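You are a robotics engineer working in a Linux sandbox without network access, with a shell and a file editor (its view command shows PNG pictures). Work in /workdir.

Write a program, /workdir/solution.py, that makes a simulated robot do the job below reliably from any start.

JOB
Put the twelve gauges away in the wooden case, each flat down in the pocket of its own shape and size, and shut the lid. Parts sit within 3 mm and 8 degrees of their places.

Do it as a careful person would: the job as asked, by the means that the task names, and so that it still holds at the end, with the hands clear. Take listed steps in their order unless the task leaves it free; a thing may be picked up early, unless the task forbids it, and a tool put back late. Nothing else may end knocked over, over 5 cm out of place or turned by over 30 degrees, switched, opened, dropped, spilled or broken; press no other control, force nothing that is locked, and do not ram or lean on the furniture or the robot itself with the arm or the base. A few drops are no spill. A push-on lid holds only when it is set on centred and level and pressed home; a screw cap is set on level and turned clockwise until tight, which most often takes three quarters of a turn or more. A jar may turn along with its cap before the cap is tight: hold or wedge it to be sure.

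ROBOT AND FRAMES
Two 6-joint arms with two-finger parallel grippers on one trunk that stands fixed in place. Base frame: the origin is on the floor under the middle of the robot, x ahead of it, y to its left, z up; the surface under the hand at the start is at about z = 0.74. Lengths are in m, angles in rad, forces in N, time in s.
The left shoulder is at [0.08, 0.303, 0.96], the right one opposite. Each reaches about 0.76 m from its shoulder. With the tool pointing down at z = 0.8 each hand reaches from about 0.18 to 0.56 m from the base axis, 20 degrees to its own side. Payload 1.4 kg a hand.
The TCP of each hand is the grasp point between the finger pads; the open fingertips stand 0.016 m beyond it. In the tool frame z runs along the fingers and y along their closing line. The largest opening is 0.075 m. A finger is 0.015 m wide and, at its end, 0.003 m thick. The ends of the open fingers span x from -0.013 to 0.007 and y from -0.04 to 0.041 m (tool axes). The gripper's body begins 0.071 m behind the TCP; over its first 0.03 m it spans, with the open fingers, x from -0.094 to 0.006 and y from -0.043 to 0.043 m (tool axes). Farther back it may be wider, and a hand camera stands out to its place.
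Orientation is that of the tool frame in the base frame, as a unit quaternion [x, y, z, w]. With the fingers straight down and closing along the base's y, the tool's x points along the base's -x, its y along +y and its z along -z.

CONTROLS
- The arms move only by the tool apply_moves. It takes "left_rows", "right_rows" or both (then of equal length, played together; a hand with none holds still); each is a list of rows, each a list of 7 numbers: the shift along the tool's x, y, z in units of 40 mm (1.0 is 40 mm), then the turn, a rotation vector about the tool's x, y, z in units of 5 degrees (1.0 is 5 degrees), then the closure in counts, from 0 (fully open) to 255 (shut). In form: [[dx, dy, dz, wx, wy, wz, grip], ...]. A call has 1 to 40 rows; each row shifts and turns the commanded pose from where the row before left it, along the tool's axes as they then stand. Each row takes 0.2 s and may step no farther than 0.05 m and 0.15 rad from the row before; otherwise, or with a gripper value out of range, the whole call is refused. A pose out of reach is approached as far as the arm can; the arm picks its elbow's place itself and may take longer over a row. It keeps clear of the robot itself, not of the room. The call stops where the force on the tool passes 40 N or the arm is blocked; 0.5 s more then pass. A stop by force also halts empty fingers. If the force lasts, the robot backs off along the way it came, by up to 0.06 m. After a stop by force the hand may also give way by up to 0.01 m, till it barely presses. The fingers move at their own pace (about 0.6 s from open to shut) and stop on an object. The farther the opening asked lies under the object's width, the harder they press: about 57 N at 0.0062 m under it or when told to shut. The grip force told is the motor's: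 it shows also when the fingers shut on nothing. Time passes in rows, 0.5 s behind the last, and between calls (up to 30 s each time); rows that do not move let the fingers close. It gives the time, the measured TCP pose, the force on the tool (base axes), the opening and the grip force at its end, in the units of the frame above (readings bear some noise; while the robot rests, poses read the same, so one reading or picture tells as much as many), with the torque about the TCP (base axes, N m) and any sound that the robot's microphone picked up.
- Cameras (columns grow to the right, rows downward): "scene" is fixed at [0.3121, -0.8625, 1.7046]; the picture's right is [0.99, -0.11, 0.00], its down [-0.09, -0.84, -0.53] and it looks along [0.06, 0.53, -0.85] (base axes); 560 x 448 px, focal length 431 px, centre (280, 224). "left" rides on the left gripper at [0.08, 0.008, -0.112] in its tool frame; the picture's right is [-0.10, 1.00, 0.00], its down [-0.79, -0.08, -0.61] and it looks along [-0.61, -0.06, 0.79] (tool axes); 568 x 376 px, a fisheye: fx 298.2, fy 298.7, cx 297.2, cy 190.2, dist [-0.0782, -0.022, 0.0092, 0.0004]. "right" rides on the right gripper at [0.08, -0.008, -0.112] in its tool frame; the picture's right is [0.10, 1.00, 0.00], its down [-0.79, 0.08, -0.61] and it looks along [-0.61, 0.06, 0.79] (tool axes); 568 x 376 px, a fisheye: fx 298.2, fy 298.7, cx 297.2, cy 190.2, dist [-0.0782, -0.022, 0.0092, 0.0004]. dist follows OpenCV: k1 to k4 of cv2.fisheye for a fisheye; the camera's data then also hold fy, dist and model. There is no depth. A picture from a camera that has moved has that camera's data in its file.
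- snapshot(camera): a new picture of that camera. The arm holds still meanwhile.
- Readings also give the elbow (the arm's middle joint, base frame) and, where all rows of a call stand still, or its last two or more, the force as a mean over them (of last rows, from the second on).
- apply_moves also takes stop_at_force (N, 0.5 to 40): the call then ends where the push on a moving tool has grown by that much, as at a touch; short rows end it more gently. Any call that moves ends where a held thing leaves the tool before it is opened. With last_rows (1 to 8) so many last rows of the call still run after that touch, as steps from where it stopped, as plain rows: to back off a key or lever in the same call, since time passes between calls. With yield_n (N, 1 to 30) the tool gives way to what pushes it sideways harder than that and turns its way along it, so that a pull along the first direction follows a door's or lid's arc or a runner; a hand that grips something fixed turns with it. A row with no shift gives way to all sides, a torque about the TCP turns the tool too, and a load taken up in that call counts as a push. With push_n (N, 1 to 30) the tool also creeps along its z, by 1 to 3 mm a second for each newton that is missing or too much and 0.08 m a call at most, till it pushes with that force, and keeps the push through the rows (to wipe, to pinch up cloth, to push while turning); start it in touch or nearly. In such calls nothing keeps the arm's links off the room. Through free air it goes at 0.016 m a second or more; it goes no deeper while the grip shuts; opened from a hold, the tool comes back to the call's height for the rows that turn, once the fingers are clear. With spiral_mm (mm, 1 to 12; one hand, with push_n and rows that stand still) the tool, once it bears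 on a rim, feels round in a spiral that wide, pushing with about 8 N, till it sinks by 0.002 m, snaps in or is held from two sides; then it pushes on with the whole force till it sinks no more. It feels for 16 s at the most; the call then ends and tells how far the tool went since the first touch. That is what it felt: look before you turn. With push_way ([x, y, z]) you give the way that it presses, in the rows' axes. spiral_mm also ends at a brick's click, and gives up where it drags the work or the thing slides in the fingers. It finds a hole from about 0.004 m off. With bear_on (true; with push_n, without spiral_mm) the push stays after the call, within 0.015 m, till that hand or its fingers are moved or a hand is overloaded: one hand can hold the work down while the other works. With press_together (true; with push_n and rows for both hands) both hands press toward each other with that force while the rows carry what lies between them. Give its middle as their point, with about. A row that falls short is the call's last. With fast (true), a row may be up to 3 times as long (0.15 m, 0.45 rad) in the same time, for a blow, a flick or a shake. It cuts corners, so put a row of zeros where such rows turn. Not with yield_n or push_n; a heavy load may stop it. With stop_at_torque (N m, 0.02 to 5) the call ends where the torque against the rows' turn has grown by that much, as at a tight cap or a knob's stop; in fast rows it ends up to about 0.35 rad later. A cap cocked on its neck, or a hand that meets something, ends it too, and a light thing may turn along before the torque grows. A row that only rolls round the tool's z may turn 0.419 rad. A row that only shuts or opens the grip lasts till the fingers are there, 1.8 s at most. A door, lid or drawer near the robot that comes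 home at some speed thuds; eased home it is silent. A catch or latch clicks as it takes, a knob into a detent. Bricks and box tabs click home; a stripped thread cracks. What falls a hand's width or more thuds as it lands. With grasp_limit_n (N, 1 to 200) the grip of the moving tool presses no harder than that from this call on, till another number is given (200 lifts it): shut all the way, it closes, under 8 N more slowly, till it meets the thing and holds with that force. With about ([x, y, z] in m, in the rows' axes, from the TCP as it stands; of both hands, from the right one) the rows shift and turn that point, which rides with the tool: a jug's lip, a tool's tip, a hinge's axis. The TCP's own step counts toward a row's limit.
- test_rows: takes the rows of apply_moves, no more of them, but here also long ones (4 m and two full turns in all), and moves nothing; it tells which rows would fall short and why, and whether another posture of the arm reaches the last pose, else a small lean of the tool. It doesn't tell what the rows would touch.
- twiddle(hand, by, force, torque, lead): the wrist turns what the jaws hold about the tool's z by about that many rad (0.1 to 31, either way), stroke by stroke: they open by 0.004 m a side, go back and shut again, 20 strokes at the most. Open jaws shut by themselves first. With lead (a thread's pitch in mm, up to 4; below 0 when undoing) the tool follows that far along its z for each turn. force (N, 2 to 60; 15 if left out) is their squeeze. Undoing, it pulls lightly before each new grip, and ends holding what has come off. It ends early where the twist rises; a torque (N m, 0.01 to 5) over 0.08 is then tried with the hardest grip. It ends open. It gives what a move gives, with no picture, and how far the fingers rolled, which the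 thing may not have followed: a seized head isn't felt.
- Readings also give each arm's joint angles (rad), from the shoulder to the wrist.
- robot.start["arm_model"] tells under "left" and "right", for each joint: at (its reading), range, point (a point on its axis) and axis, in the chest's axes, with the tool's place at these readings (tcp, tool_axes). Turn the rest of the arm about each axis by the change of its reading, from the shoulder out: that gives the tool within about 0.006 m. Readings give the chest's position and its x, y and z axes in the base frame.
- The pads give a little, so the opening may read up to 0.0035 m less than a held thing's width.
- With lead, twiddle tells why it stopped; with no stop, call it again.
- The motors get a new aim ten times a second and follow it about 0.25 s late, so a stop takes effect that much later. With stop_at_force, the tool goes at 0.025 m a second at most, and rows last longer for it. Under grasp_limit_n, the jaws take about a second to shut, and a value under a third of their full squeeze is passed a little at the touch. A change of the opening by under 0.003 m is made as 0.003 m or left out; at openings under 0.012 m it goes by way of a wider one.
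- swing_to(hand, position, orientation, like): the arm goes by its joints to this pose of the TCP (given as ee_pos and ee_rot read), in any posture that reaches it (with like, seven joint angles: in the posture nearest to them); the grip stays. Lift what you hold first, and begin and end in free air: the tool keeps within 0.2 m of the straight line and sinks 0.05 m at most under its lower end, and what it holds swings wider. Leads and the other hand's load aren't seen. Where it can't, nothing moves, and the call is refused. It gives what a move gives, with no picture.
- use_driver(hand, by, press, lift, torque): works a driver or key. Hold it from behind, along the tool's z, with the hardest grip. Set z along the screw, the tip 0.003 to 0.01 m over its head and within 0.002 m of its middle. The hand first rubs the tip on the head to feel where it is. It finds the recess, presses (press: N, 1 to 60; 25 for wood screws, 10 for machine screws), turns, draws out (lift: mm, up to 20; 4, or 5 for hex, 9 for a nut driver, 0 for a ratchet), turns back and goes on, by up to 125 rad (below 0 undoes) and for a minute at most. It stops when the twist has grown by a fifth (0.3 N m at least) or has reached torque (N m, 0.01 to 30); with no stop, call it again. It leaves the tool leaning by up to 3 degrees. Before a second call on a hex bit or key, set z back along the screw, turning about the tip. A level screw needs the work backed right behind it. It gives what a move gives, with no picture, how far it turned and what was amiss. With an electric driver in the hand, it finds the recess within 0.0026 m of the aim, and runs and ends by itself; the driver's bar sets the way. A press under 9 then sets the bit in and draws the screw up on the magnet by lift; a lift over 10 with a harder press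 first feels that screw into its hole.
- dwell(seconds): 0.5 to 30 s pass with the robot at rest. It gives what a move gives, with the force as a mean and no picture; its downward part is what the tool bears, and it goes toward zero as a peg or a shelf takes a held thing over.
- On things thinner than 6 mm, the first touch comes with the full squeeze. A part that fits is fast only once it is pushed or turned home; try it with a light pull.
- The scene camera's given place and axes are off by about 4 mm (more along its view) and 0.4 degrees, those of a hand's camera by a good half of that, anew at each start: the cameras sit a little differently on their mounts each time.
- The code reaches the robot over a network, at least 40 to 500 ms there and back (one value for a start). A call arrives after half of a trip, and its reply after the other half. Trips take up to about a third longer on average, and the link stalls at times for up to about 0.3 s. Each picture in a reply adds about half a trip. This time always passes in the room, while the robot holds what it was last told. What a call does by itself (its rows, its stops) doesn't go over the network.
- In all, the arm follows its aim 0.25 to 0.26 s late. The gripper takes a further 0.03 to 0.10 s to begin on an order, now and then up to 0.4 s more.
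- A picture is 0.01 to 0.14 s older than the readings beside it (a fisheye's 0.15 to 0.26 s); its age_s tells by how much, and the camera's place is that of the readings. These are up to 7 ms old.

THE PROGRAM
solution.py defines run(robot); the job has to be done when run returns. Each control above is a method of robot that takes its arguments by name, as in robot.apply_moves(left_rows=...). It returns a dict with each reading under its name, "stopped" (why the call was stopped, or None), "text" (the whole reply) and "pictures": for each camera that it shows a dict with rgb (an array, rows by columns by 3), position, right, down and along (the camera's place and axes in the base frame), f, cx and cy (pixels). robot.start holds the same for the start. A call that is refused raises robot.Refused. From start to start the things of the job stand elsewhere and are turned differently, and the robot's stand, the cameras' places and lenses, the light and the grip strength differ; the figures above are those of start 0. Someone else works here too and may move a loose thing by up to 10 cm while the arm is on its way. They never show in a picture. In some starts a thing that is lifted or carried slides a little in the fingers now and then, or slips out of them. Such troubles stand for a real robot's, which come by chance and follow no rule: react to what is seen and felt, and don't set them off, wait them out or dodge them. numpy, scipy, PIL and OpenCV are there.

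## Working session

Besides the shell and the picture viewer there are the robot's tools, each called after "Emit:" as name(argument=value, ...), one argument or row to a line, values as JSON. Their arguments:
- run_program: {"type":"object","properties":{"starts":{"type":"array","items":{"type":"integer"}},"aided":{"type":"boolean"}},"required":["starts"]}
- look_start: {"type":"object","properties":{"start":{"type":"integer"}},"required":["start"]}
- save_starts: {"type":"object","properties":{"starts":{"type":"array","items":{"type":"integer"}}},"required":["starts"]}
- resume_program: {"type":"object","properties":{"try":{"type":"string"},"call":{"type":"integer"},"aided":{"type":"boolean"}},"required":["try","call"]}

Start 0 reads:
t: 0.0
left_ee_pos: [0.3159, 0.3465, 0.9613]
left_ee_rot: [-0.005, 1.0, 0.003, -0.009]
left_force: [0.0, 0.1, -0.1]
left_ft_torque: [-0.01, 0.05, 0.0]
left_opening: 0.075
left_finger_force: 0.2
left_joint angles: [-0.15, 0.138, 0.0, 1.754, 1.265, 1.58, -0.141]
left_elbow: [0.116, 0.308, 1.2209]
right_ee_pos: [0.1524, -0.5384, 0.9671]
right_ee_rot: [0.002, 1.0, 0.0, -0.012]
right_force: [-1.1, 0.3, 1.0]
right_ft_torque: [0.04, 0.08, 0.02]
right_opening: 0.075
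right_finger_force: 0.1
right_joint angles: [-1.04, 0.023, 0.0, 1.859, 1.272, 1.592, -1.037]
right_elbow: [0.073, -0.322, 1.2239]
chest position: [0.0, 0.0002, 0.9601]
chest axes: [[1.0, 0.0, 0.0], [0.0, 1.0, 0.0], [0.0, 0.0, 1.0]]
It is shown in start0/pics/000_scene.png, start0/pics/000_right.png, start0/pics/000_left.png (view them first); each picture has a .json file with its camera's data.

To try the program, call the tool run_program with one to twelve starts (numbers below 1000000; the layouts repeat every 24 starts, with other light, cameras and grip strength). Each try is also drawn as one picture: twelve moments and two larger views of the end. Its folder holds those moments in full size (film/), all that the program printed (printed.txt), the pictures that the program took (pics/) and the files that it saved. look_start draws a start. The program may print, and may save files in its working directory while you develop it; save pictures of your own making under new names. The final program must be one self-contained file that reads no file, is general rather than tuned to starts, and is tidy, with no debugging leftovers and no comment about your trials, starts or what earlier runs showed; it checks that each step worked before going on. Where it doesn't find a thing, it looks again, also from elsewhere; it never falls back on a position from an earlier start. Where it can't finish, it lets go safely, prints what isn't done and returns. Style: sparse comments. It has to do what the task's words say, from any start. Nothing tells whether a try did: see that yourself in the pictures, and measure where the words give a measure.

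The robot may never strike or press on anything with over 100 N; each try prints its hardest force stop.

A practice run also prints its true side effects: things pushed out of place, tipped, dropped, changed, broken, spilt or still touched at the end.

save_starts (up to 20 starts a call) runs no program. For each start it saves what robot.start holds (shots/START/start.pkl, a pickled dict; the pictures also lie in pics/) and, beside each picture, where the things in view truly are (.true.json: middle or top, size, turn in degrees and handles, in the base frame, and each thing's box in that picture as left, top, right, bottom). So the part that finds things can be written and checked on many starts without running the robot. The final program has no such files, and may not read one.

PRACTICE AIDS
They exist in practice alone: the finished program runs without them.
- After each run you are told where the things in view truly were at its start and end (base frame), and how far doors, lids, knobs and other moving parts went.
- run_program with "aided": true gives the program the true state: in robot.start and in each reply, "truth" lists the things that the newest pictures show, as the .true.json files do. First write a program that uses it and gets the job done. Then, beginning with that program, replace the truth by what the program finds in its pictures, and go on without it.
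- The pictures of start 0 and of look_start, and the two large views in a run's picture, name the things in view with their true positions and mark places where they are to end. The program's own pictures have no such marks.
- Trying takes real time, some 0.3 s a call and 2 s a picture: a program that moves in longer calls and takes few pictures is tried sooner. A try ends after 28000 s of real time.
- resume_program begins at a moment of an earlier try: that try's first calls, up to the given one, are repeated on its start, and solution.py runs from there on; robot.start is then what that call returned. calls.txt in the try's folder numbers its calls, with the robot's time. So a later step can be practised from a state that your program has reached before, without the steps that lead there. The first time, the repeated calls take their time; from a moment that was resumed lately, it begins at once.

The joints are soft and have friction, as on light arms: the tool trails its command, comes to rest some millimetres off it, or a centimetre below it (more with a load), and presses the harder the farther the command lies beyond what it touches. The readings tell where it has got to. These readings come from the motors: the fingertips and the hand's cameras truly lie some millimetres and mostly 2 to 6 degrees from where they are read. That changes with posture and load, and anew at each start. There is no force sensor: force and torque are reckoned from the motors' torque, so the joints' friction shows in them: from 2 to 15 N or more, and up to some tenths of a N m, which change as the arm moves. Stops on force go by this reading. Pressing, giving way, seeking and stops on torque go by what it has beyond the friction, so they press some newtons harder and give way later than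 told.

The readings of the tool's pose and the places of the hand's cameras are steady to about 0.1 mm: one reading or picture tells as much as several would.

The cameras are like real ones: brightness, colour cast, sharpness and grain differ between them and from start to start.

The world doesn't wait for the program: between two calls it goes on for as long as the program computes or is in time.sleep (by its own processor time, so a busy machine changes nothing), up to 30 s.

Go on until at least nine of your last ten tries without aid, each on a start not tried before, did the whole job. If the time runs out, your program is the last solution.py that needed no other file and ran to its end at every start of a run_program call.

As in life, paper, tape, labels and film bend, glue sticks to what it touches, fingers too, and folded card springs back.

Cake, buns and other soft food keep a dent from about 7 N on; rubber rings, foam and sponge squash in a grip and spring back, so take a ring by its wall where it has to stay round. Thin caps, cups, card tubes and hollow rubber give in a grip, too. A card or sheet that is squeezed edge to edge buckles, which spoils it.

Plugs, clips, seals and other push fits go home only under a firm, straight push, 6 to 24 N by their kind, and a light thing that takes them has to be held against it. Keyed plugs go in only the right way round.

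```bash
cd /workdir; ls -laR . | head -50; cat start0/pics/*.json; nproc; free -g; python3 -c "import cv2, scipy, numpy; print(cv2.__version__, scipy.__version__, numpy.__version__)"; pip list 2>/dev/null
```

```text
.:
total 16
drwxr-xr-x  4 agent agent 4096 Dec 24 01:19 .
drwxr-xr-x 22 root  root  4096 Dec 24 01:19 ..
drwxr-xr-x  2 agent agent 4096 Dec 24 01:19 pics
drwxr-xr-x  3 agent agent 4096 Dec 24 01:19 start0

./pics:
total 8
drwxr-xr-x 2 agent agent 4096 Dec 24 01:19 .
drwxr-xr-x 4 agent agent 4096 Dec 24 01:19 ..

./start0:
total 12
drwxr-xr-x 3 agent agent 4096 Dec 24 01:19 .
drwxr-xr-x 4 agent agent 4096 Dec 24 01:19 ..
drwxr-xr-x 2 agent agent 4096 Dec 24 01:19 pics

./start0/pics:
total 1048
drwxr-xr-x 2 agent agent   4096 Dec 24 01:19 .
drwxr-xr-x 3 agent agent   4096 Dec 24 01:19 ..
-rw-r--r-- 1 agent agent    273 Jan  1  1970 000_left.json
-rw-r--r-- 1 agent agent 302349 Jan  1  1970 000_left.png
-rw-r--r-- 1 agent agent    273 Jan  1  1970 000_right.json
-rw-r--r-- 1 agent agent 323873 Jan  1  1970 000_right.png
-rw-r--r-- 1 agent agent    199 Jan  1  1970 000_scene.json
-rw-r--r-- 1 agent agent 419196 Jan  1  1970 000_scene.png
{"position": [0.2385, 0.3525, 1.0754], "right": [0.088, 0.9961, 0.0039], "down": [0.7991, -0.073, 0.5967], "along": [0.5947, -0.0493, -0.8025], "f": 298.2, "cx": 297.2, "cy": 190.2, "fy": 298.7, "dist": [-0.0782, -0.022, 0.0092, 0.0004], "model": "fisheye", "age_s": 0.249}{"position": [0.0762, -0.546, 1.0809], "right": [-0.0948, 0.9955, 0.0016], "down": [0.8024, 0.0754, 0.592], "along": [0.5893, 0.0574, -0.8059], "f": 298.2, "cx": 297.2, "cy": 190.2, "fy": 298.7, "dist": [-0.0782, -0.022, 0.0092, 0.0004], "model": "fisheye", "age_s": 0.209}{"position": [0.3121, -0.8625, 1.7046], "right": [0.9941, -0.1082, 0.0], "down": [-0.0915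, -0.8412, -0.5329], "along": [0.0576, 0.5298, -0.8462], "f": 431.1, "cx": 280.0, "cy": 224.0, "age_s": 0.034}2
               total        used        free      shared  buff/cache   available
Mem:               3           0           3           0           0           3
Swap:              0           0           0
4.12.0 1.16.1 2.3.5
```

View /workdir/start0/pics/000_scene.png

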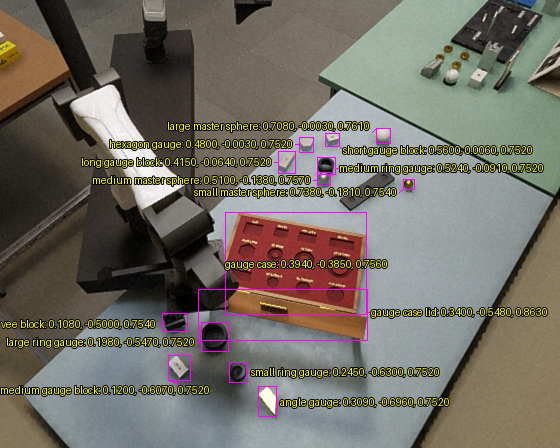

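View /workdir/start0/pics/000_left.png

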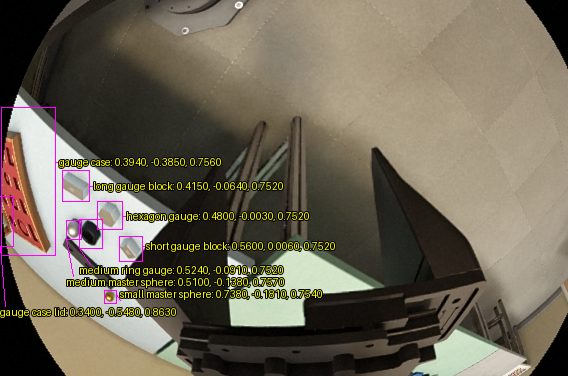

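View /workdir/start0/pics/000_right.png

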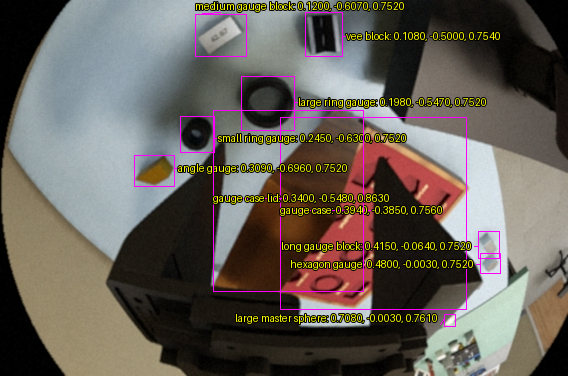

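Emit:
save_starts(
  starts=[0,1,2,3,4,5,6,7,8,9,10,11,12,13,14,15,16,17,18,19],
)

```text
shots/0: start.pkl, pics/000_scene.true.json, pics/000_right.true.json, pics/000_left.true.json
shots/1: start.pkl, pics/000_scene.true.json, pics/000_right.true.json, pics/000_left.true.json
shots/2: start.pkl, pics/000_scene.true.json, pics/000_right.true.json, pics/000_left.true.json
shots/3: start.pkl, pics/000_scene.true.json, pics/000_right.true.json, pics/000_left.true.json
shots/4: start.pkl, pics/000_scene.true.json, pics/000_right.true.json, pics/000_left.true.json
shots/5: start.pkl, pics/000_scene.true.json, pics/000_right.true.json, pics/000_left.true.json
shots/6: start.pkl, pics/000_scene.true.json, pics/000_right.true.json, pics/000_left.true.json
shots/7: start.pkl, pics/000_scene.true.json, pics/000_right.true.json, pics/000_left.true.json
shots/8: start.pkl, pics/000_scene.true.json, pics/000_right.true.json, pics/000_left.true.json
shots/9: start.pkl, pics/000_scene.true.json, pics/000_right.true.json, pics/000_left.true.json
shots/10: start.pkl, pics/000_scene.true.json, pics/000_right.true.json, pics/000_left.true.json
shots/11: start.pkl, pics/000_scene.true.json, pics/000_right.true.json, pics/000_left.true.json
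shots/12: start.pkl, pics/000_scene.true.json, pics/000_right.true.json, pics/000_left.true.json
shots/13: start.pkl, pics/000_scene.true.json, pics/000_right.true.json, pics/000_left.true.json
shots/14: start.pkl, pics/000_scene.true.json, pics/000_right.true.json, pics/000_left.true.json
shots/15: start.pkl, pics/000_scene.true.json, pics/000_right.true.json, pics/000_left.true.json
shots/16: start.pkl, pics/000_scene.true.json, pics/000_right.true.json, pics/000_left.true.json
shots/17: start.pkl, pics/000_scene.true.json, pics/000_right.true.json, pics/000_left.true.json
shots/18: start.pkl, pics/000_scene.true.json, pics/000_right.true.json, pics/000_left.true.json
shots/19: start.pkl, pics/000_scene.true.json, pics/000_right.true.json, pics/000_left.true.json
```

Emit:
save_starts(
  starts=[20,21,22,23,24,25,26,27,28,29,30,31,32,33,34,35,36,37,38,39],
)

```text
shots/20: start.pkl, pics/000_scene.true.json, pics/000_right.true.json, pics/000_left.true.json
shots/21: start.pkl, pics/000_scene.true.json, pics/000_right.true.json, pics/000_left.true.json
shots/22: start.pkl, pics/000_scene.true.json, pics/000_right.true.json, pics/000_left.true.json
shots/23: start.pkl, pics/000_scene.true.json, pics/000_right.true.json, pics/000_left.true.json
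shots/24: start.pkl, pics/000_scene.true.json, pics/000_right.true.json, pics/000_left.true.json
shots/25: start.pkl, pics/000_scene.true.json, pics/000_right.true.json, pics/000_left.true.json
shots/26: start.pkl, pics/000_scene.true.json, pics/000_right.true.json, pics/000_left.true.json
shots/27: start.pkl, pics/000_scene.true.json, pics/000_right.true.json, pics/000_left.true.json
shots/28: start.pkl, pics/000_scene.true.json, pics/000_right.true.json, pics/000_left.true.json
shots/29: start.pkl, pics/000_scene.true.json, pics/000_right.true.json, pics/000_left.true.json
shots/30: start.pkl, pics/000_scene.true.json, pics/000_right.true.json, pics/000_left.true.json
shots/31: start.pkl, pics/000_scene.true.json, pics/000_right.true.json, pics/000_left.true.json
shots/32: start.pkl, pics/000_scene.true.json, pics/000_right.true.json, pics/000_left.true.json
shots/33: start.pkl, pics/000_scene.true.json, pics/000_right.true.json, pics/000_left.true.json
shots/34: start.pkl, pics/000_scene.true.json, pics/000_right.true.json, pics/000_left.true.json
shots/35: start.pkl, pics/000_scene.true.json, pics/000_right.true.json, pics/000_left.true.json
shots/36: start.pkl, pics/000_scene.true.json, pics/000_right.true.json, pics/000_left.true.json
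shots/37: start.pkl, pics/000_scene.true.json, pics/000_right.true.json, pics/000_left.true.json
shots/38: start.pkl, pics/000_scene.true.json, pics/000_right.true.json, pics/000_left.true.json
shots/39: start.pkl, pics/000_scene.true.json, pics/000_right.true.json, pics/000_left.true.json
```

```bash
cd /workdir; ls -R shots/0; python3 -c "
import json,pickle
d=json.load(open('shots/0/pics/000_scene.true.json'))
print(type(d))
for x in (d if isinstance(d,list) else d.items()): print(x)
s=pickle.load(open('shots/0/start.pkl','rb'))
for k,v in s.items():
    if k!='pictures': print(k,v)
for k,v in s['pictures'].items(): print(k,{a:(b if a!='rgb' else b.shape) for a,b in v.items()})
"
```

```text
shots/0:
pics
start.pkl

shots/0/pics:
000_left.json
000_left.png
000_left.true.json
000_right.json
000_right.png
000_right.true.json
000_scene.json
000_scene.png
000_scene.true.json
<class 'dict'>
('time_s', 0.0)
('things', [{'name': 'gauge case', 'centre': [0.394, -0.385, 0.756], 'size': [0.33, 0.21, 0.032], 'yaw': 161.0, 'tilt': 0, 'foot_top_z': [0.74, 0.772], 'box': [225, 212, 366, 314]}, {'name': 'long gauge block', 'centre': [0.415, -0.064, 0.752], 'size': [0.058, 0.024, 0.024], 'yaw': -124.0, 'tilt': 0, 'foot_top_z': [0.74, 0.764], 'box': [278, 151, 295, 173]}, {'name': 'medium gauge block', 'centre': [0.12, -0.607, 0.752], 'size': [0.043, 0.024, 0.024], 'yaw': 128.0, 'tilt': 0, 'foot_top_z': [0.74, 0.764], 'box': [168, 355, 190, 380]}, {'name': 'short gauge block', 'centre': [0.56, 0.006, 0.752], 'size': [0.032, 0.024, 0.024], 'yaw': -168.0, 'tilt': 0, 'foot_top_z': [0.74, 0.764], 'box': [325, 133, 339, 146]}, {'name': 'vee block', 'centre': [0.108, -0.5, 0.754], 'size': [0.044, 0.032, 0.028], 'yaw': -165.0, 'tilt': 0, 'foot_top_z': [0.74, 0.768], 'box': [162, 313, 187,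 331]}, {'name': 'large ring gauge', 'centre': [0.198, -0.547, 0.752], 'size': [0.058, 0.058, 0.024], 'yaw': -127.0, 'tilt': 0, 'foot_top_z': [0.74, 0.764], 'box': [201, 322, 228, 351]}, {'name': 'medium ring gauge', 'centre': [0.524, -0.091, 0.752], 'size': [0.047, 0.047, 0.024], 'yaw': -133.0, 'tilt': 0, 'foot_top_z': [0.74, 0.764], 'box': [317, 157, 335, 174]}, {'name': 'small ring gauge', 'centre': [0.245, -0.63, 0.752], 'size': [0.036, 0.036, 0.024], 'yaw': -146.0, 'tilt': 0, 'foot_top_z': [0.74, 0.764], 'box': [229, 362, 247, 382]}, {'name': 'hexagon gauge', 'centre': [0.48, -0.003, 0.752], 'size': [0.036, 0.042, 0.024], 'yaw': 150.0, 'tilt': 0, 'foot_top_z': [0.74, 0.764], 'box': [299, 137, 313, 152]}, {'name': 'angle gauge', 'centre': [0.309, -0.696, 0.752], 'size': [0.052, 0.024, 0.024], 'yaw': -56.0, 'tilt': 0, 'foot_top_z': [0.74, 0.764], 'box': [258, 386, 276, 416]}, {'name': 'large master sphere', 'centre': [0.708, -0.003, 0.761], 'size': [0.043, 0.043, 0.043], 'yaw': -1.0, 'tilt': 0, 'foot_top_z': [0.74, 0.783], 'box': [376, 128, 390, 143]}, {'name': 'medium master sphere', 'centre': [0.51, -0.138, 0.757], 'size': [0.035, 0.035, 0.035], 'yaw': -14.0, 'tilt': 123, 'foot_top_z': [0.728, 0.787], 'box': [317, 172, 330, 185]}, {'name': 'small master sphere', 'centre': [0.738, -0.181, 0.754], 'size': [0.028, 0.028, 0.028], 'yaw': -3.0, 'tilt': 0, 'foot_top_z': [0.74, 0.768], 'box': [403, 179, 414, 189]}, {'name': 'gauge case lid', 'centre': [0.34, -0.548, 0.863], 'handles': [[0.33, -0.578, 0.972]], 'moves': 'turns', 'axis': [0.95, -0.32, 0.0], 'pivot': [0.361, -0.487, 0.772], 'now': 112.0, 'shut_open': [0.0, 112.0], 'box': [198, 289, 367, 340]}])
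stopped None
text t: 0.0
left_ee_pos: [0.3159, 0.3465, 0.9613]
left_ee_rot: [-0.005, 1.0, 0.003, -0.009]
left_force: [0.0, 0.1, -0.1]
left_ft_torque: [-0.01, 0.05, 0.0]
left_opening: 0.075
left_finger_force: 0.2
left_joint angles: [-0.15, 0.138, 0.0, 1.754, 1.265, 1.58, -0.141]
left_elbow: [0.116, 0.308, 1.2209]
right_ee_pos: [0.1524, -0.5384, 0.9671]
right_ee_rot: [0.002, 1.0, 0.0, -0.012]
right_force: [-1.1, 0.3, 1.0]
right_ft_torque: [0.04, 0.08, 0.02]
right_opening: 0.075
right_finger_force: 0.1
right_joint angles: [-1.04, 0.023, 0.0, 1.859, 1.272, 1.592, -1.037]
right_elbow: [0.073, -0.322, 1.2239]
chest position: [0.0, 0.0002, 0.9601]
chest axes: [[1.0, 0.0, 0.0], [0.0, 1.0, 0.0], [0.0, 0.0, 1.0]]
t 0.0
left_ee_pos [0.3159, 0.3465, 0.9613]
left_ee_rot [-0.005, 1.0, 0.003, -0.009]
left_force [0.0, 0.1, -0.1]
left_ft_torque [-0.01, 0.05, 0.0]
left_opening 0.075
left_finger_force 0.2
left_joint angles [-0.15, 0.138, 0.0, 1.754, 1.265, 1.58, -0.141]
left_elbow [0.116, 0.308, 1.2209]
right_ee_pos [0.1524, -0.5384, 0.9671]
right_ee_rot [0.002, 1.0, 0.0, -0.012]
right_force [-1.1, 0.3, 1.0]
right_ft_torque [0.04, 0.08, 0.02]
right_opening 0.075
right_finger_force 0.1
right_joint angles [-1.04, 0.023, 0.0, 1.859, 1.272, 1.592, -1.037]
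right_elbow [0.073, -0.322, 1.2239]
chest position [0.0, 0.0002, 0.9601]
chest axes [[1.0, 0.0, 0.0], [0.0, 1.0, 0.0], [0.0, 0.0, 1.0]]
arm_model {'left': {'at': [-0.1501, 0.13788, 0.0, 1.75493, 1.26571, 1.57952, -0.1405], 'range': [[-2.58309, 3.01942], [-1.53589, 2.05949], [0.0, 0.0], [0.03491, 3.05433], [-1.53589, 1.53589], [0.03491, 3.10669], [-2.05949, 2.05949]], 'point': [[0.06, 0.3, -0.0409], [0.0798, 0.303, 0.0], [0.0798, 0.303, 0.0], [0.1156, 0.3084, 0.2615], [0.3642, 0.346, 0.2409], [0.402, 0.3518, 0.1662], [0.3623, 0.3461, 0.1316]], 'axis': [[0.0, 0.0, -1.0], [-0.1496, 0.9887, 0.0], [0.0, 0.0, 0.0], [-0.1496, 0.9887, 0.0], [-0.1496, 0.9887, 0.0], [0.9886, 0.1496, -0.0168], [0.0179, -0.006, 0.9998]], 'slides': [False, False, False, False, False, False, False], 'tcp': [0.316, 0.3464, 0.0014], 'tool_axes': [[-0.9998, -0.0096, 0.0179], [-0.0095, 0.9999, 0.0062], [-0.0179, 0.006, -0.9998]]}, 'right': {'at': [-1.03934, 0.02286, 0.0, 1.85843, 1.27269, 1.59209, -1.0362], 'range': [[-2.58309, 3.01942], [-1.53589, 2.05949], [0.0, 0.0], [0.03491, 3.05433], [-1.53589, 1.53589], [0.03491, 3.10669], [-2.05949, 2.05949]], 'point': [[0.06, -0.3, -0.0409], [0.0702, -0.3172, 0.0], [0.0702, -0.3172, 0.0], [0.0732, -0.3224, 0.2639], [0.2007, -0.5393, 0.2462], [0.2202, -0.5726, 0.1718], [0.1994, -0.5386, 0.137]], 'axis': [[0.0, 0.0, 1.0], [0.8621, 0.5067, 0.0], [0.0, 0.0, 0.0], [0.8621, 0.5067, 0.0], [0.8621, 0.5067, 0.0], [-0.5067, 0.862, 0.0123], [-0.0245, -0.0002, -0.9997]], 'slides': [False, False, False, False, False, False, False], 'tcp': [0.1522, -0.5385, 0.0071], 'tool_axes': [[-0.9997, 0.003, 0.0245], [0.003, 1.0, -0.0003], [-0.0245, -0.0002, -0.9997]]}}
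scene {'position': array([ 0.3121, -0.8625,  1.7046]), 'right': array([ 0.9941, -0.1082,  0.    ]), 'down': array([-0.0915, -0.8412, -0.5329]), 'along': array([ 0.0576,  0.5298, -0.8462]), 'f': 431.1, 'cx': 280.0, 'cy': 224.0, 'age_s': 0.034, 'rgb': (448, 560, 3)}
right {'position': array([ 0.0762, -0.546 ,  1.0809]), 'right': array([-0.0948,  0.9955,  0.0016]), 'down': array([0.8024, 0.0754, 0.592 ]), 'along': array([ 0.5893,  0.0574, -0.8059]), 'f': 298.2, 'cx': 297.2, 'cy': 190.2, 'fy': 298.7, 'dist': array([-0.0782, -0.022 ,  0.0092,  0.0004]), 'model': 'fisheye', 'age_s': 0.209, 'rgb': (376, 568, 3)}
left {'position': array([0.2385, 0.3525, 1.0754]), 'right': array([0.088 , 0.9961, 0.0039]), 'down': array([ 0.7991, -0.073 ,  0.5967]), 'along': array([ 0.5947, -0.0493, -0.8025]), 'f': 298.2, 'cx': 297.2, 'cy': 190.2, 'fy': 298.7, 'dist': array([-0.0782, -0.022 ,  0.0092,  0.0004]), 'model': 'fisheye', 'age_s': 0.249, 'rgb': (376, 568, 3)}
```

```bash
cd /workdir; mkdir -p v; python3 -c "
import cv2,numpy as np
for k in range(4):
    ims=[cv2.imread(f'shots/{i}/pics/000_scene.png') for i in range(k*6,k*6+6)]
    for i,im in enumerate(ims): cv2.putText(im,str(k*6+i),(5,25),0,0.9,(0,255,255),2)
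    cv2.imwrite(f'v/sc{k}.png',np.vstack([np.hstack(ims[:3]),np.hstack(ims[3:])]))
"; python3 -m pip list 2>/dev/null | head -50; which gcc g++ cc; python3 --version
```

```text
Python 3.13.15which: no gcc in (/usr/local/sbin:/usr/local/bin:/usr/sbin:/usr/bin:/sbin:/bin)
which: no g++ in (/usr/local/sbin:/usr/local/bin:/usr/sbin:/usr/bin:/sbin:/bin)
which: no cc in (/usr/local/sbin:/usr/local/bin:/usr/sbin:/usr/bin:/sbin:/bin)
```

View /workdir/v/sc0.png

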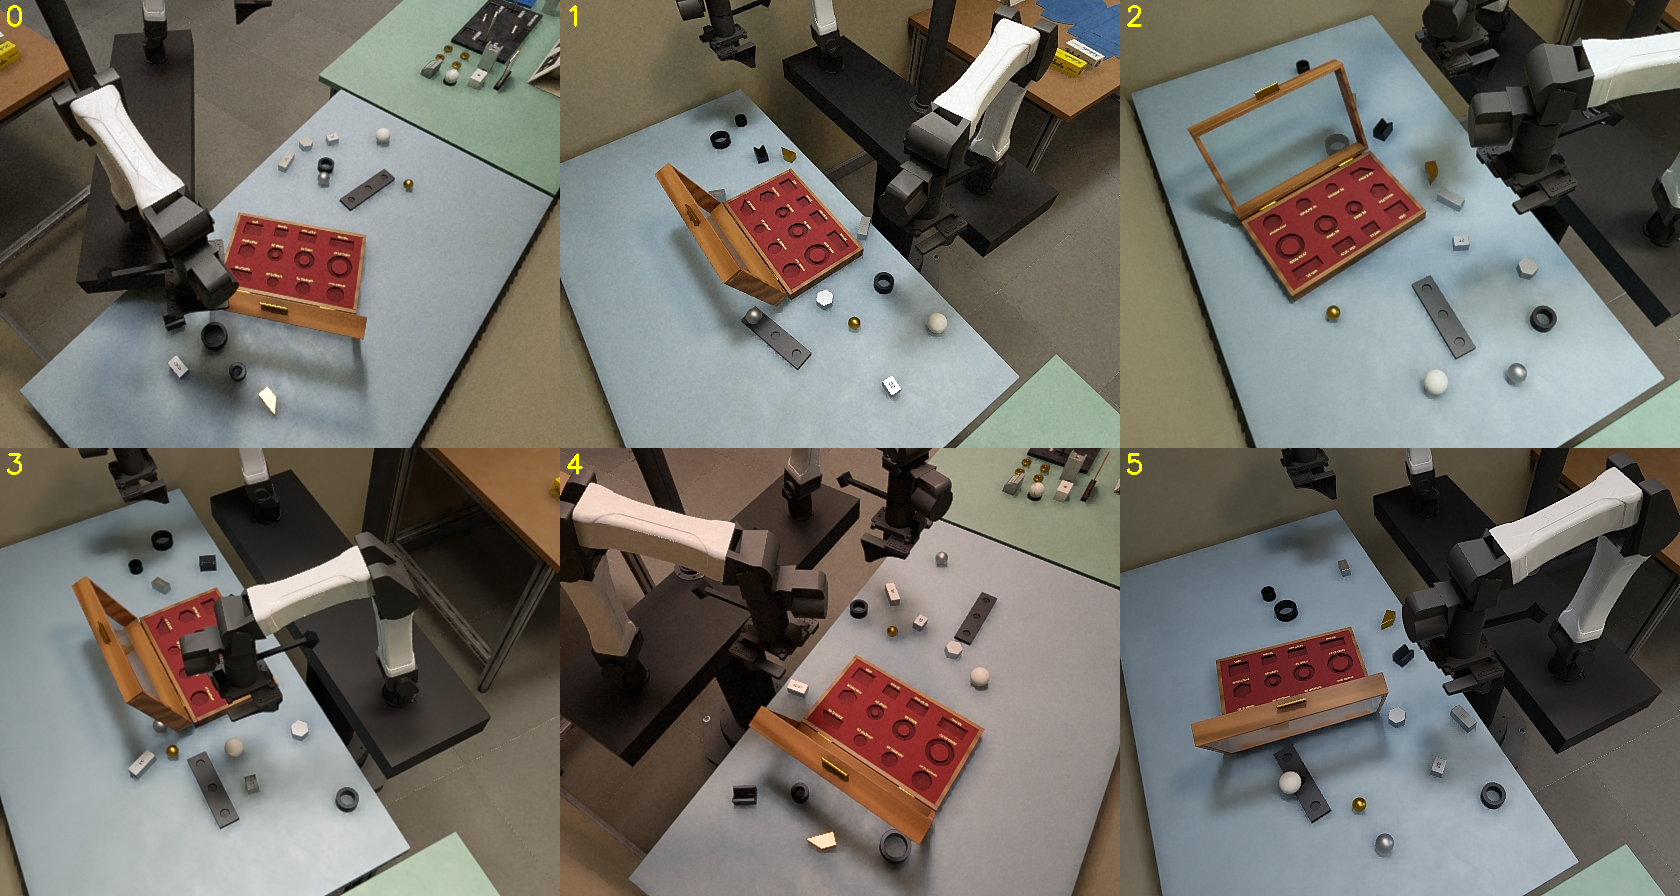

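View /workdir/v/sc1.png

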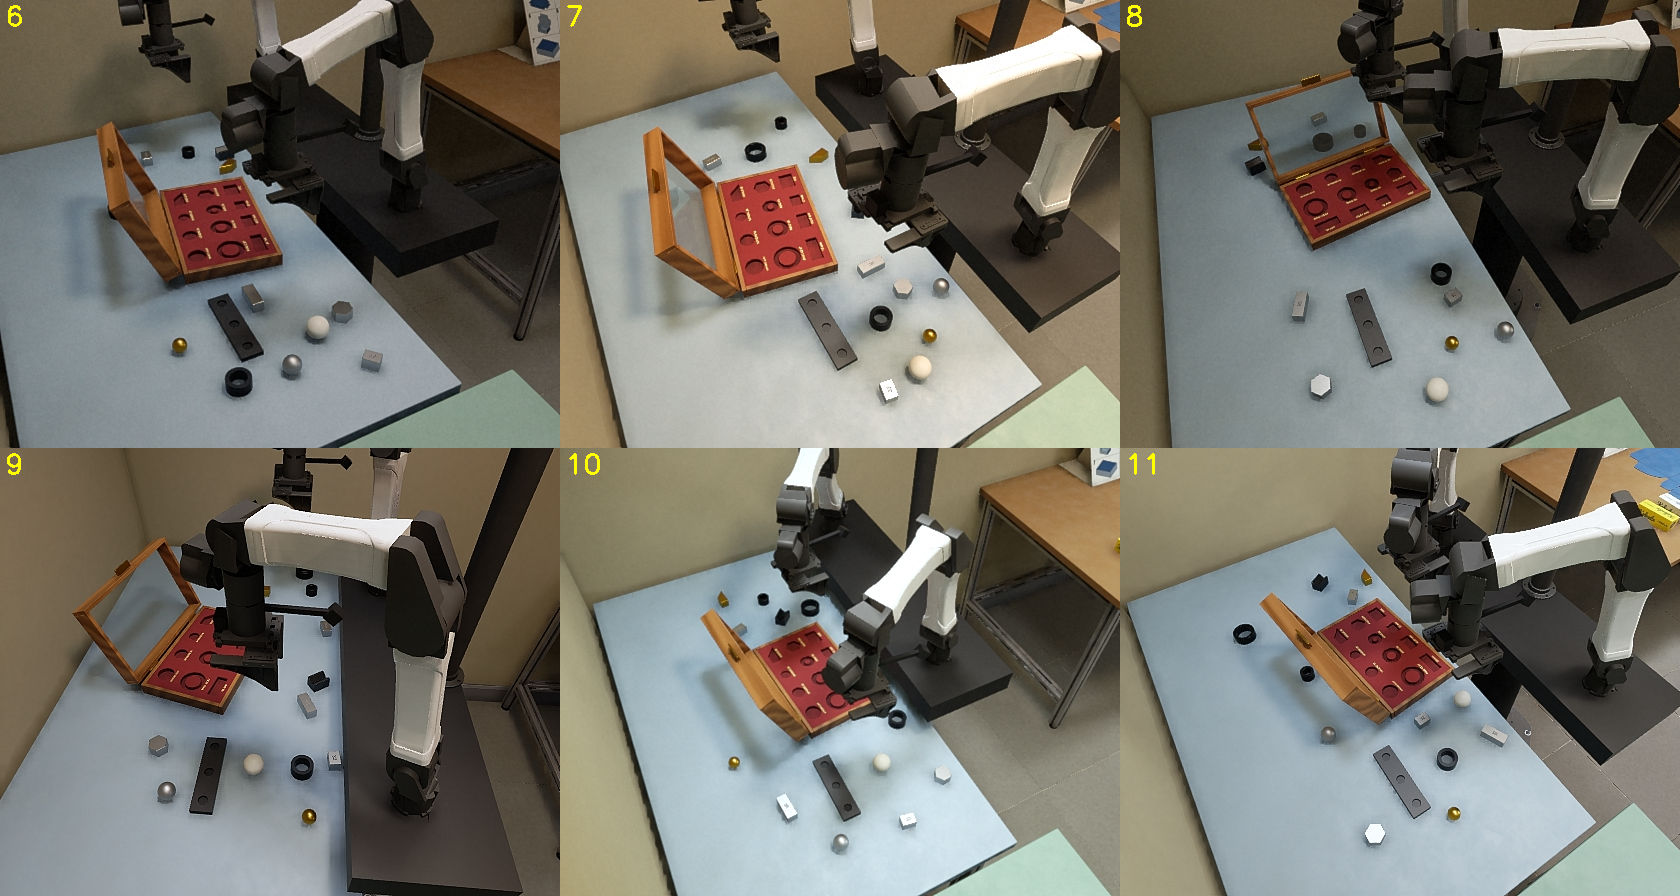

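```bash
cd /workdir; python3 -c "
import json,pickle,numpy as np
for i in range(40):
    d=json.load(open(f'shots/{i}/pics/000_scene.true.json'))['things']
    s=pickle.load(open(f'shots/{i}/start.pkl','rb'))
    T={t['name']:t for t in d}
    c=T['gauge case']; l=T['gauge case lid']
    print(i,len(d),c['centre'],c['size'],c['yaw'],l['now'],'cam',s['pictures']['scene']['position'].round(2),s['pictures']['scene']['f'],np.round(s['left_ee_pos'],2),np.round(s['right_ee_pos'],2),s['chest position'][2])
"
```

```text
0 14 [0.394, -0.385, 0.756] [0.33, 0.21, 0.032] 161.0 112.0 cam [ 0.31 -0.86  1.7 ] 431.1 [0.32 0.35 0.96] [ 0.15 -0.54  0.97] 0.9601Traceback (most recent call last):
  File "<string>", line 7, in <module>
    c=T['gauge case']; l=T['gauge case lid']
                         ~^^^^^^^^^^^^^^^^^^
KeyError: 'gauge case lid'
```

```bash
cd /workdir; cat > ld.py <<'E'
import json,pickle,numpy as np
def truth(i):
    T={}
    for c in ('scene','left','right'):
        for t in json.load(open(f'shots/{i}/pics/000_{c}.true.json'))['things']: T[t['name']]=t
    return T
def start(i): return pickle.load(open(f'shots/{i}/start.pkl','rb'))
E
python3 -c "
from ld import *
for i in range(40):
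    T=truth(i); s=start(i)
    c=T['gauge case']; l=T.get('gauge case lid',{})
    print(i,len(T),c['centre'],c['size'],c['yaw'],l.get('now'),'cam',s['pictures']['scene']['position'].round(2),s['pictures']['scene']['f'],np.round(s['left_ee_pos'],2),np.round(s['right_ee_pos'],2),s['chest position'][2])
"
```

```text
0 14 [0.394, -0.385, 0.756] [0.33, 0.21, 0.032] 161.0 112.0 cam [ 0.31 -0.86  1.7 ] 431.1 [0.32 0.35 0.96] [ 0.15 -0.54  0.97] 0.9601
1 14 [0.462, 0.073, 0.756] [0.33, 0.21, 0.032] -90.0 None cam [0.73 0.65 1.62] 420.1 [0.3  0.38 0.96] [ 0.31 -0.36  0.96] 0.9599
2 15 [0.575, -0.075, 0.756] [0.33, 0.21, 0.032] -171.0 112.0 cam [0.73 0.5  1.67] 499.7 [0.29 0.17 1.01] [ 0.25 -0.1   1.02] 0.9602
3 15 [0.352, -0.049, 0.756] [0.33, 0.21, 0.032] -89.0 112.0 cam [0.59 0.77 1.96] 615.4 [0.33 0.22 0.96] [ 0.3  -0.41  0.96] 0.96
4 15 [0.547, -0.07, 0.756] [0.33, 0.21, 0.032] 177.0 112.0 cam [ 0.68 -0.47  1.63] 447.1 [0.35 0.19 0.97] [ 0.3  -0.15  0.96] 0.96
5 15 [0.569, 0.0, 0.756] [0.33, 0.21, 0.032] -8.0 112.0 cam [0.6  0.63 1.61] 446.9 [0.28 0.28 0.96] [ 0.31 -0.38  0.96] 0.9599
6 15 [0.395, 0.063, 0.756] [0.33, 0.21, 0.032] -99.0 112.0 cam [0.77 1.15 1.58] 615.4 [0.31 0.33 0.97] [ 0.32 -0.35  0.96] 0.9599
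7 14 [0.464, -0.075, 0.756] [0.33, 0.21, 0.032] -100.0 None cam [0.66 0.57 1.56] 438.7 [0.32 0.23 1.  ] [ 0.29 -0.41  0.99] 0.9601
8 15 [0.441, -0.092, 0.756] [0.33, 0.21, 0.032] -171.0 112.0 cam [0.61 0.65 1.59] 431.3 [0.28 0.19 1.02] [ 0.31 -0.13  0.99] 0.96
9 14 [0.49, -0.124, 0.756] [0.33, 0.21, 0.032] -104.0 None cam [0.25 0.66 1.5 ] 419.6 [0.3  0.15 1.01] [ 0.26 -0.46  1.  ] 0.9601
10 15 [0.338, 0.145, 0.756] [0.33, 0.21, 0.032] -85.0 112.0 cam [0.69 1.01 1.87] 536.0 [0.31 0.42 0.96] [0.27 0.02 0.97] 0.9601
11 15 [0.381, -0.102, 0.756] [0.33, 0.21, 0.032] -83.0 112.0 cam [0.71 0.49 1.62] 408.4 [0.3  0.14 0.97] [ 0.27 -0.08  1.01] 0.9601
12 15 [0.479, -0.057, 0.756] [0.33, 0.21, 0.032] -71.0 112.0 cam [-0.51  0.6   1.74] 615.4 [0.36 0.27 0.97] [ 0.3  -0.39  0.96] 0.9599
13 15 [0.427, 0.014, 0.756] [0.33, 0.21, 0.032] -88.0 112.0 cam [0.64 0.6  1.62] 461.1 [0.32 0.23 1.  ] [ 0.29 -0.41  0.98] 0.9599
14 15 [0.485, -0.11, 0.756] [0.33, 0.21, 0.032] -171.0 112.0 cam [0.07 1.09 1.54] 615.4 [0.3  0.14 0.99] [ 0.31 -0.12  0.97] 0.96
15 15 [0.54, -0.149, 0.756] [0.33, 0.21, 0.032] -76.0 None cam [0.77 0.49 1.7 ] 469.5 [0.28 0.44 1.01] [ 0.25 -0.48  1.02] 0.96
16 16 [0.465, -0.148, 0.756] [0.33, 0.21, 0.032] -92.0 112.0 cam [ 0.84 -0.56  1.69] 438.5 [0.28 0.44 0.96] [ 0.35 -0.19  0.96] 0.9602
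17 15 [0.524, -0.091, 0.756] [0.33, 0.21, 0.032] -167.0 112.0 cam [ 0.76 -0.58  1.72] 463.6 [0.31 0.11 0.97] [ 0.31 -0.12  0.99] 0.96
18 15 [0.465, 0.061, 0.756] [0.33, 0.21, 0.032] -81.0 112.0 cam [0.63 0.8  1.59] 410.3 [0.32 0.38 0.96] [ 0.31 -0.35  0.96] 0.9601
19 16 [0.638, -0.336, 0.756] [0.33, 0.21, 0.032] 96.0 112.0 cam [0.77 1.01 1.58] 615.4 [0.31 0.38 0.96] [ 0.29 -0.26  0.96] 0.96
20 15 [0.429, -0.08, 0.756] [0.33, 0.21, 0.032] -100.0 112.0 cam [0.72 0.43 1.72] 435.1 [0.28 0.18 1.02] [ 0.29 -0.41  0.96] 0.9599
21 15 [0.634, -0.007, 0.756] [0.33, 0.21, 0.032] 175.0 112.0 cam [0.85 0.54 1.58] 440.7 [0.33 0.22 0.97] [ 0.29 -0.41  0.96] 0.96
22 15 [0.419, -0.117, 0.756] [0.33, 0.21, 0.032] -90.0 112.0 cam [0.76 0.89 1.64] 615.4 [0.3  0.14 0.97] [ 0.26 -0.47  0.96] 0.9601
23 15 [0.455, -0.088, 0.756] [0.33, 0.21, 0.032] -89.0 112.0 cam [0.62 0.67 1.58] 403.9 [0.34 0.21 0.96] [ 0.27 -0.44  0.96] 0.9598
24 14 [0.394, -0.385, 0.756] [0.33, 0.21, 0.032] 162.0 112.0 cam [ 0.27 -0.88  1.69] 437.4 [0.32 0.35 0.96] [ 0.16 -0.54  0.97] 0.9599
25 14 [0.462, 0.073, 0.756] [0.33, 0.21, 0.032] -90.0 112.0 cam [0.54 0.87 1.96] 573.8 [0.27 0.29 1.02] [ 0.27 -0.02  0.97] 0.9599
26 15 [0.575, -0.075, 0.756] [0.33, 0.21, 0.032] -171.0 112.0 cam [0.67 0.66 1.53] 508.0 [0.33 0.22 0.97] [ 0.32 -0.1   0.97] 0.96
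27 15 [0.352, -0.049, 0.756] [0.33, 0.21, 0.032] -89.0 112.0 cam [0.65 0.76 1.42] 483.6 [0.31 0.24 0.96] [ 0.29 -0.41  0.96] 0.9601
28 15 [0.547, -0.07, 0.756] [0.33, 0.21, 0.032] 177.0 112.0 cam [ 0.85 -0.33  1.63] 436.3 [0.26 0.47 0.96] [ 0.32 -0.09  0.97] 0.9601
29 15 [0.569, 0.0, 0.756] [0.33, 0.21, 0.032] -8.0 112.0 cam [0.76 0.54 1.62] 451.7 [0.28 0.28 0.96] [ 0.31 -0.38  0.96] 0.96
30 14 [0.395, 0.063, 0.756] [0.33, 0.21, 0.032] -99.0 None cam [0.55 0.86 1.47] 444.2 [0.23 0.35 1.02] [ 0.32 -0.35  0.96] 0.96
31 15 [0.464, -0.075, 0.756] [0.33, 0.21, 0.032] -100.0 112.0 cam [ 0.76 -0.57  1.54] 478.9 [0.35 0.27 0.97] [ 0.26 -0.07  0.97] 0.96
32 15 [0.442, -0.093, 0.756] [0.33, 0.21, 0.032] -171.0 108.9 cam [ 0.78 -0.53  1.59] 422.6 [0.3  0.14 0.97] [ 0.28 -0.44  0.96] 0.9601
33 15 [0.49, -0.124, 0.756] [0.33, 0.21, 0.032] -104.0 112.0 cam [0.71 0.47 1.61] 458.5 [0.26 0.09 1.02] [ 0.35 -0.18  0.97] 0.9603
34 15 [0.338, 0.145, 0.756] [0.33, 0.21, 0.032] -85.0 112.0 cam [0.57 1.02 1.9 ] 559.0 [0.27 0.33 0.96] [0.27 0.02 0.97] 0.9599
35 15 [0.381, -0.102, 0.756] [0.33, 0.21, 0.032] -83.0 112.0 cam [ 0.82 -0.52  1.61] 440.8 [0.3  0.13 0.97] [ 0.3  -0.14  1.  ] 0.9598
36 15 [0.479, -0.057, 0.756] [0.33, 0.21, 0.032] -71.0 112.0 cam [0.6  0.74 1.55] 475.3 [0.31 0.25 1.  ] [ 0.3  -0.39  0.99] 0.9598
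37 15 [0.427, 0.014, 0.756] [0.33, 0.21, 0.032] -88.0 112.0 cam [0.68 0.68 1.52] 484.8 [0.35 0.3  0.96] [ 0.29 -0.41  0.99] 0.9599
38 15 [0.485, -0.11, 0.756] [0.33, 0.21, 0.032] -171.0 112.0 cam [0.71 0.46 1.64] 433.4 [0.31 0.13 1.01] [ 0.31 -0.14  0.97] 0.9603
39 16 [0.54, -0.149, 0.756] [0.33, 0.21, 0.032] -76.0 None cam [0.83 0.63 1.53] 504.0 [0.28 0.44 0.96] [ 0.25 -0.48  0.96] 0.9599
```

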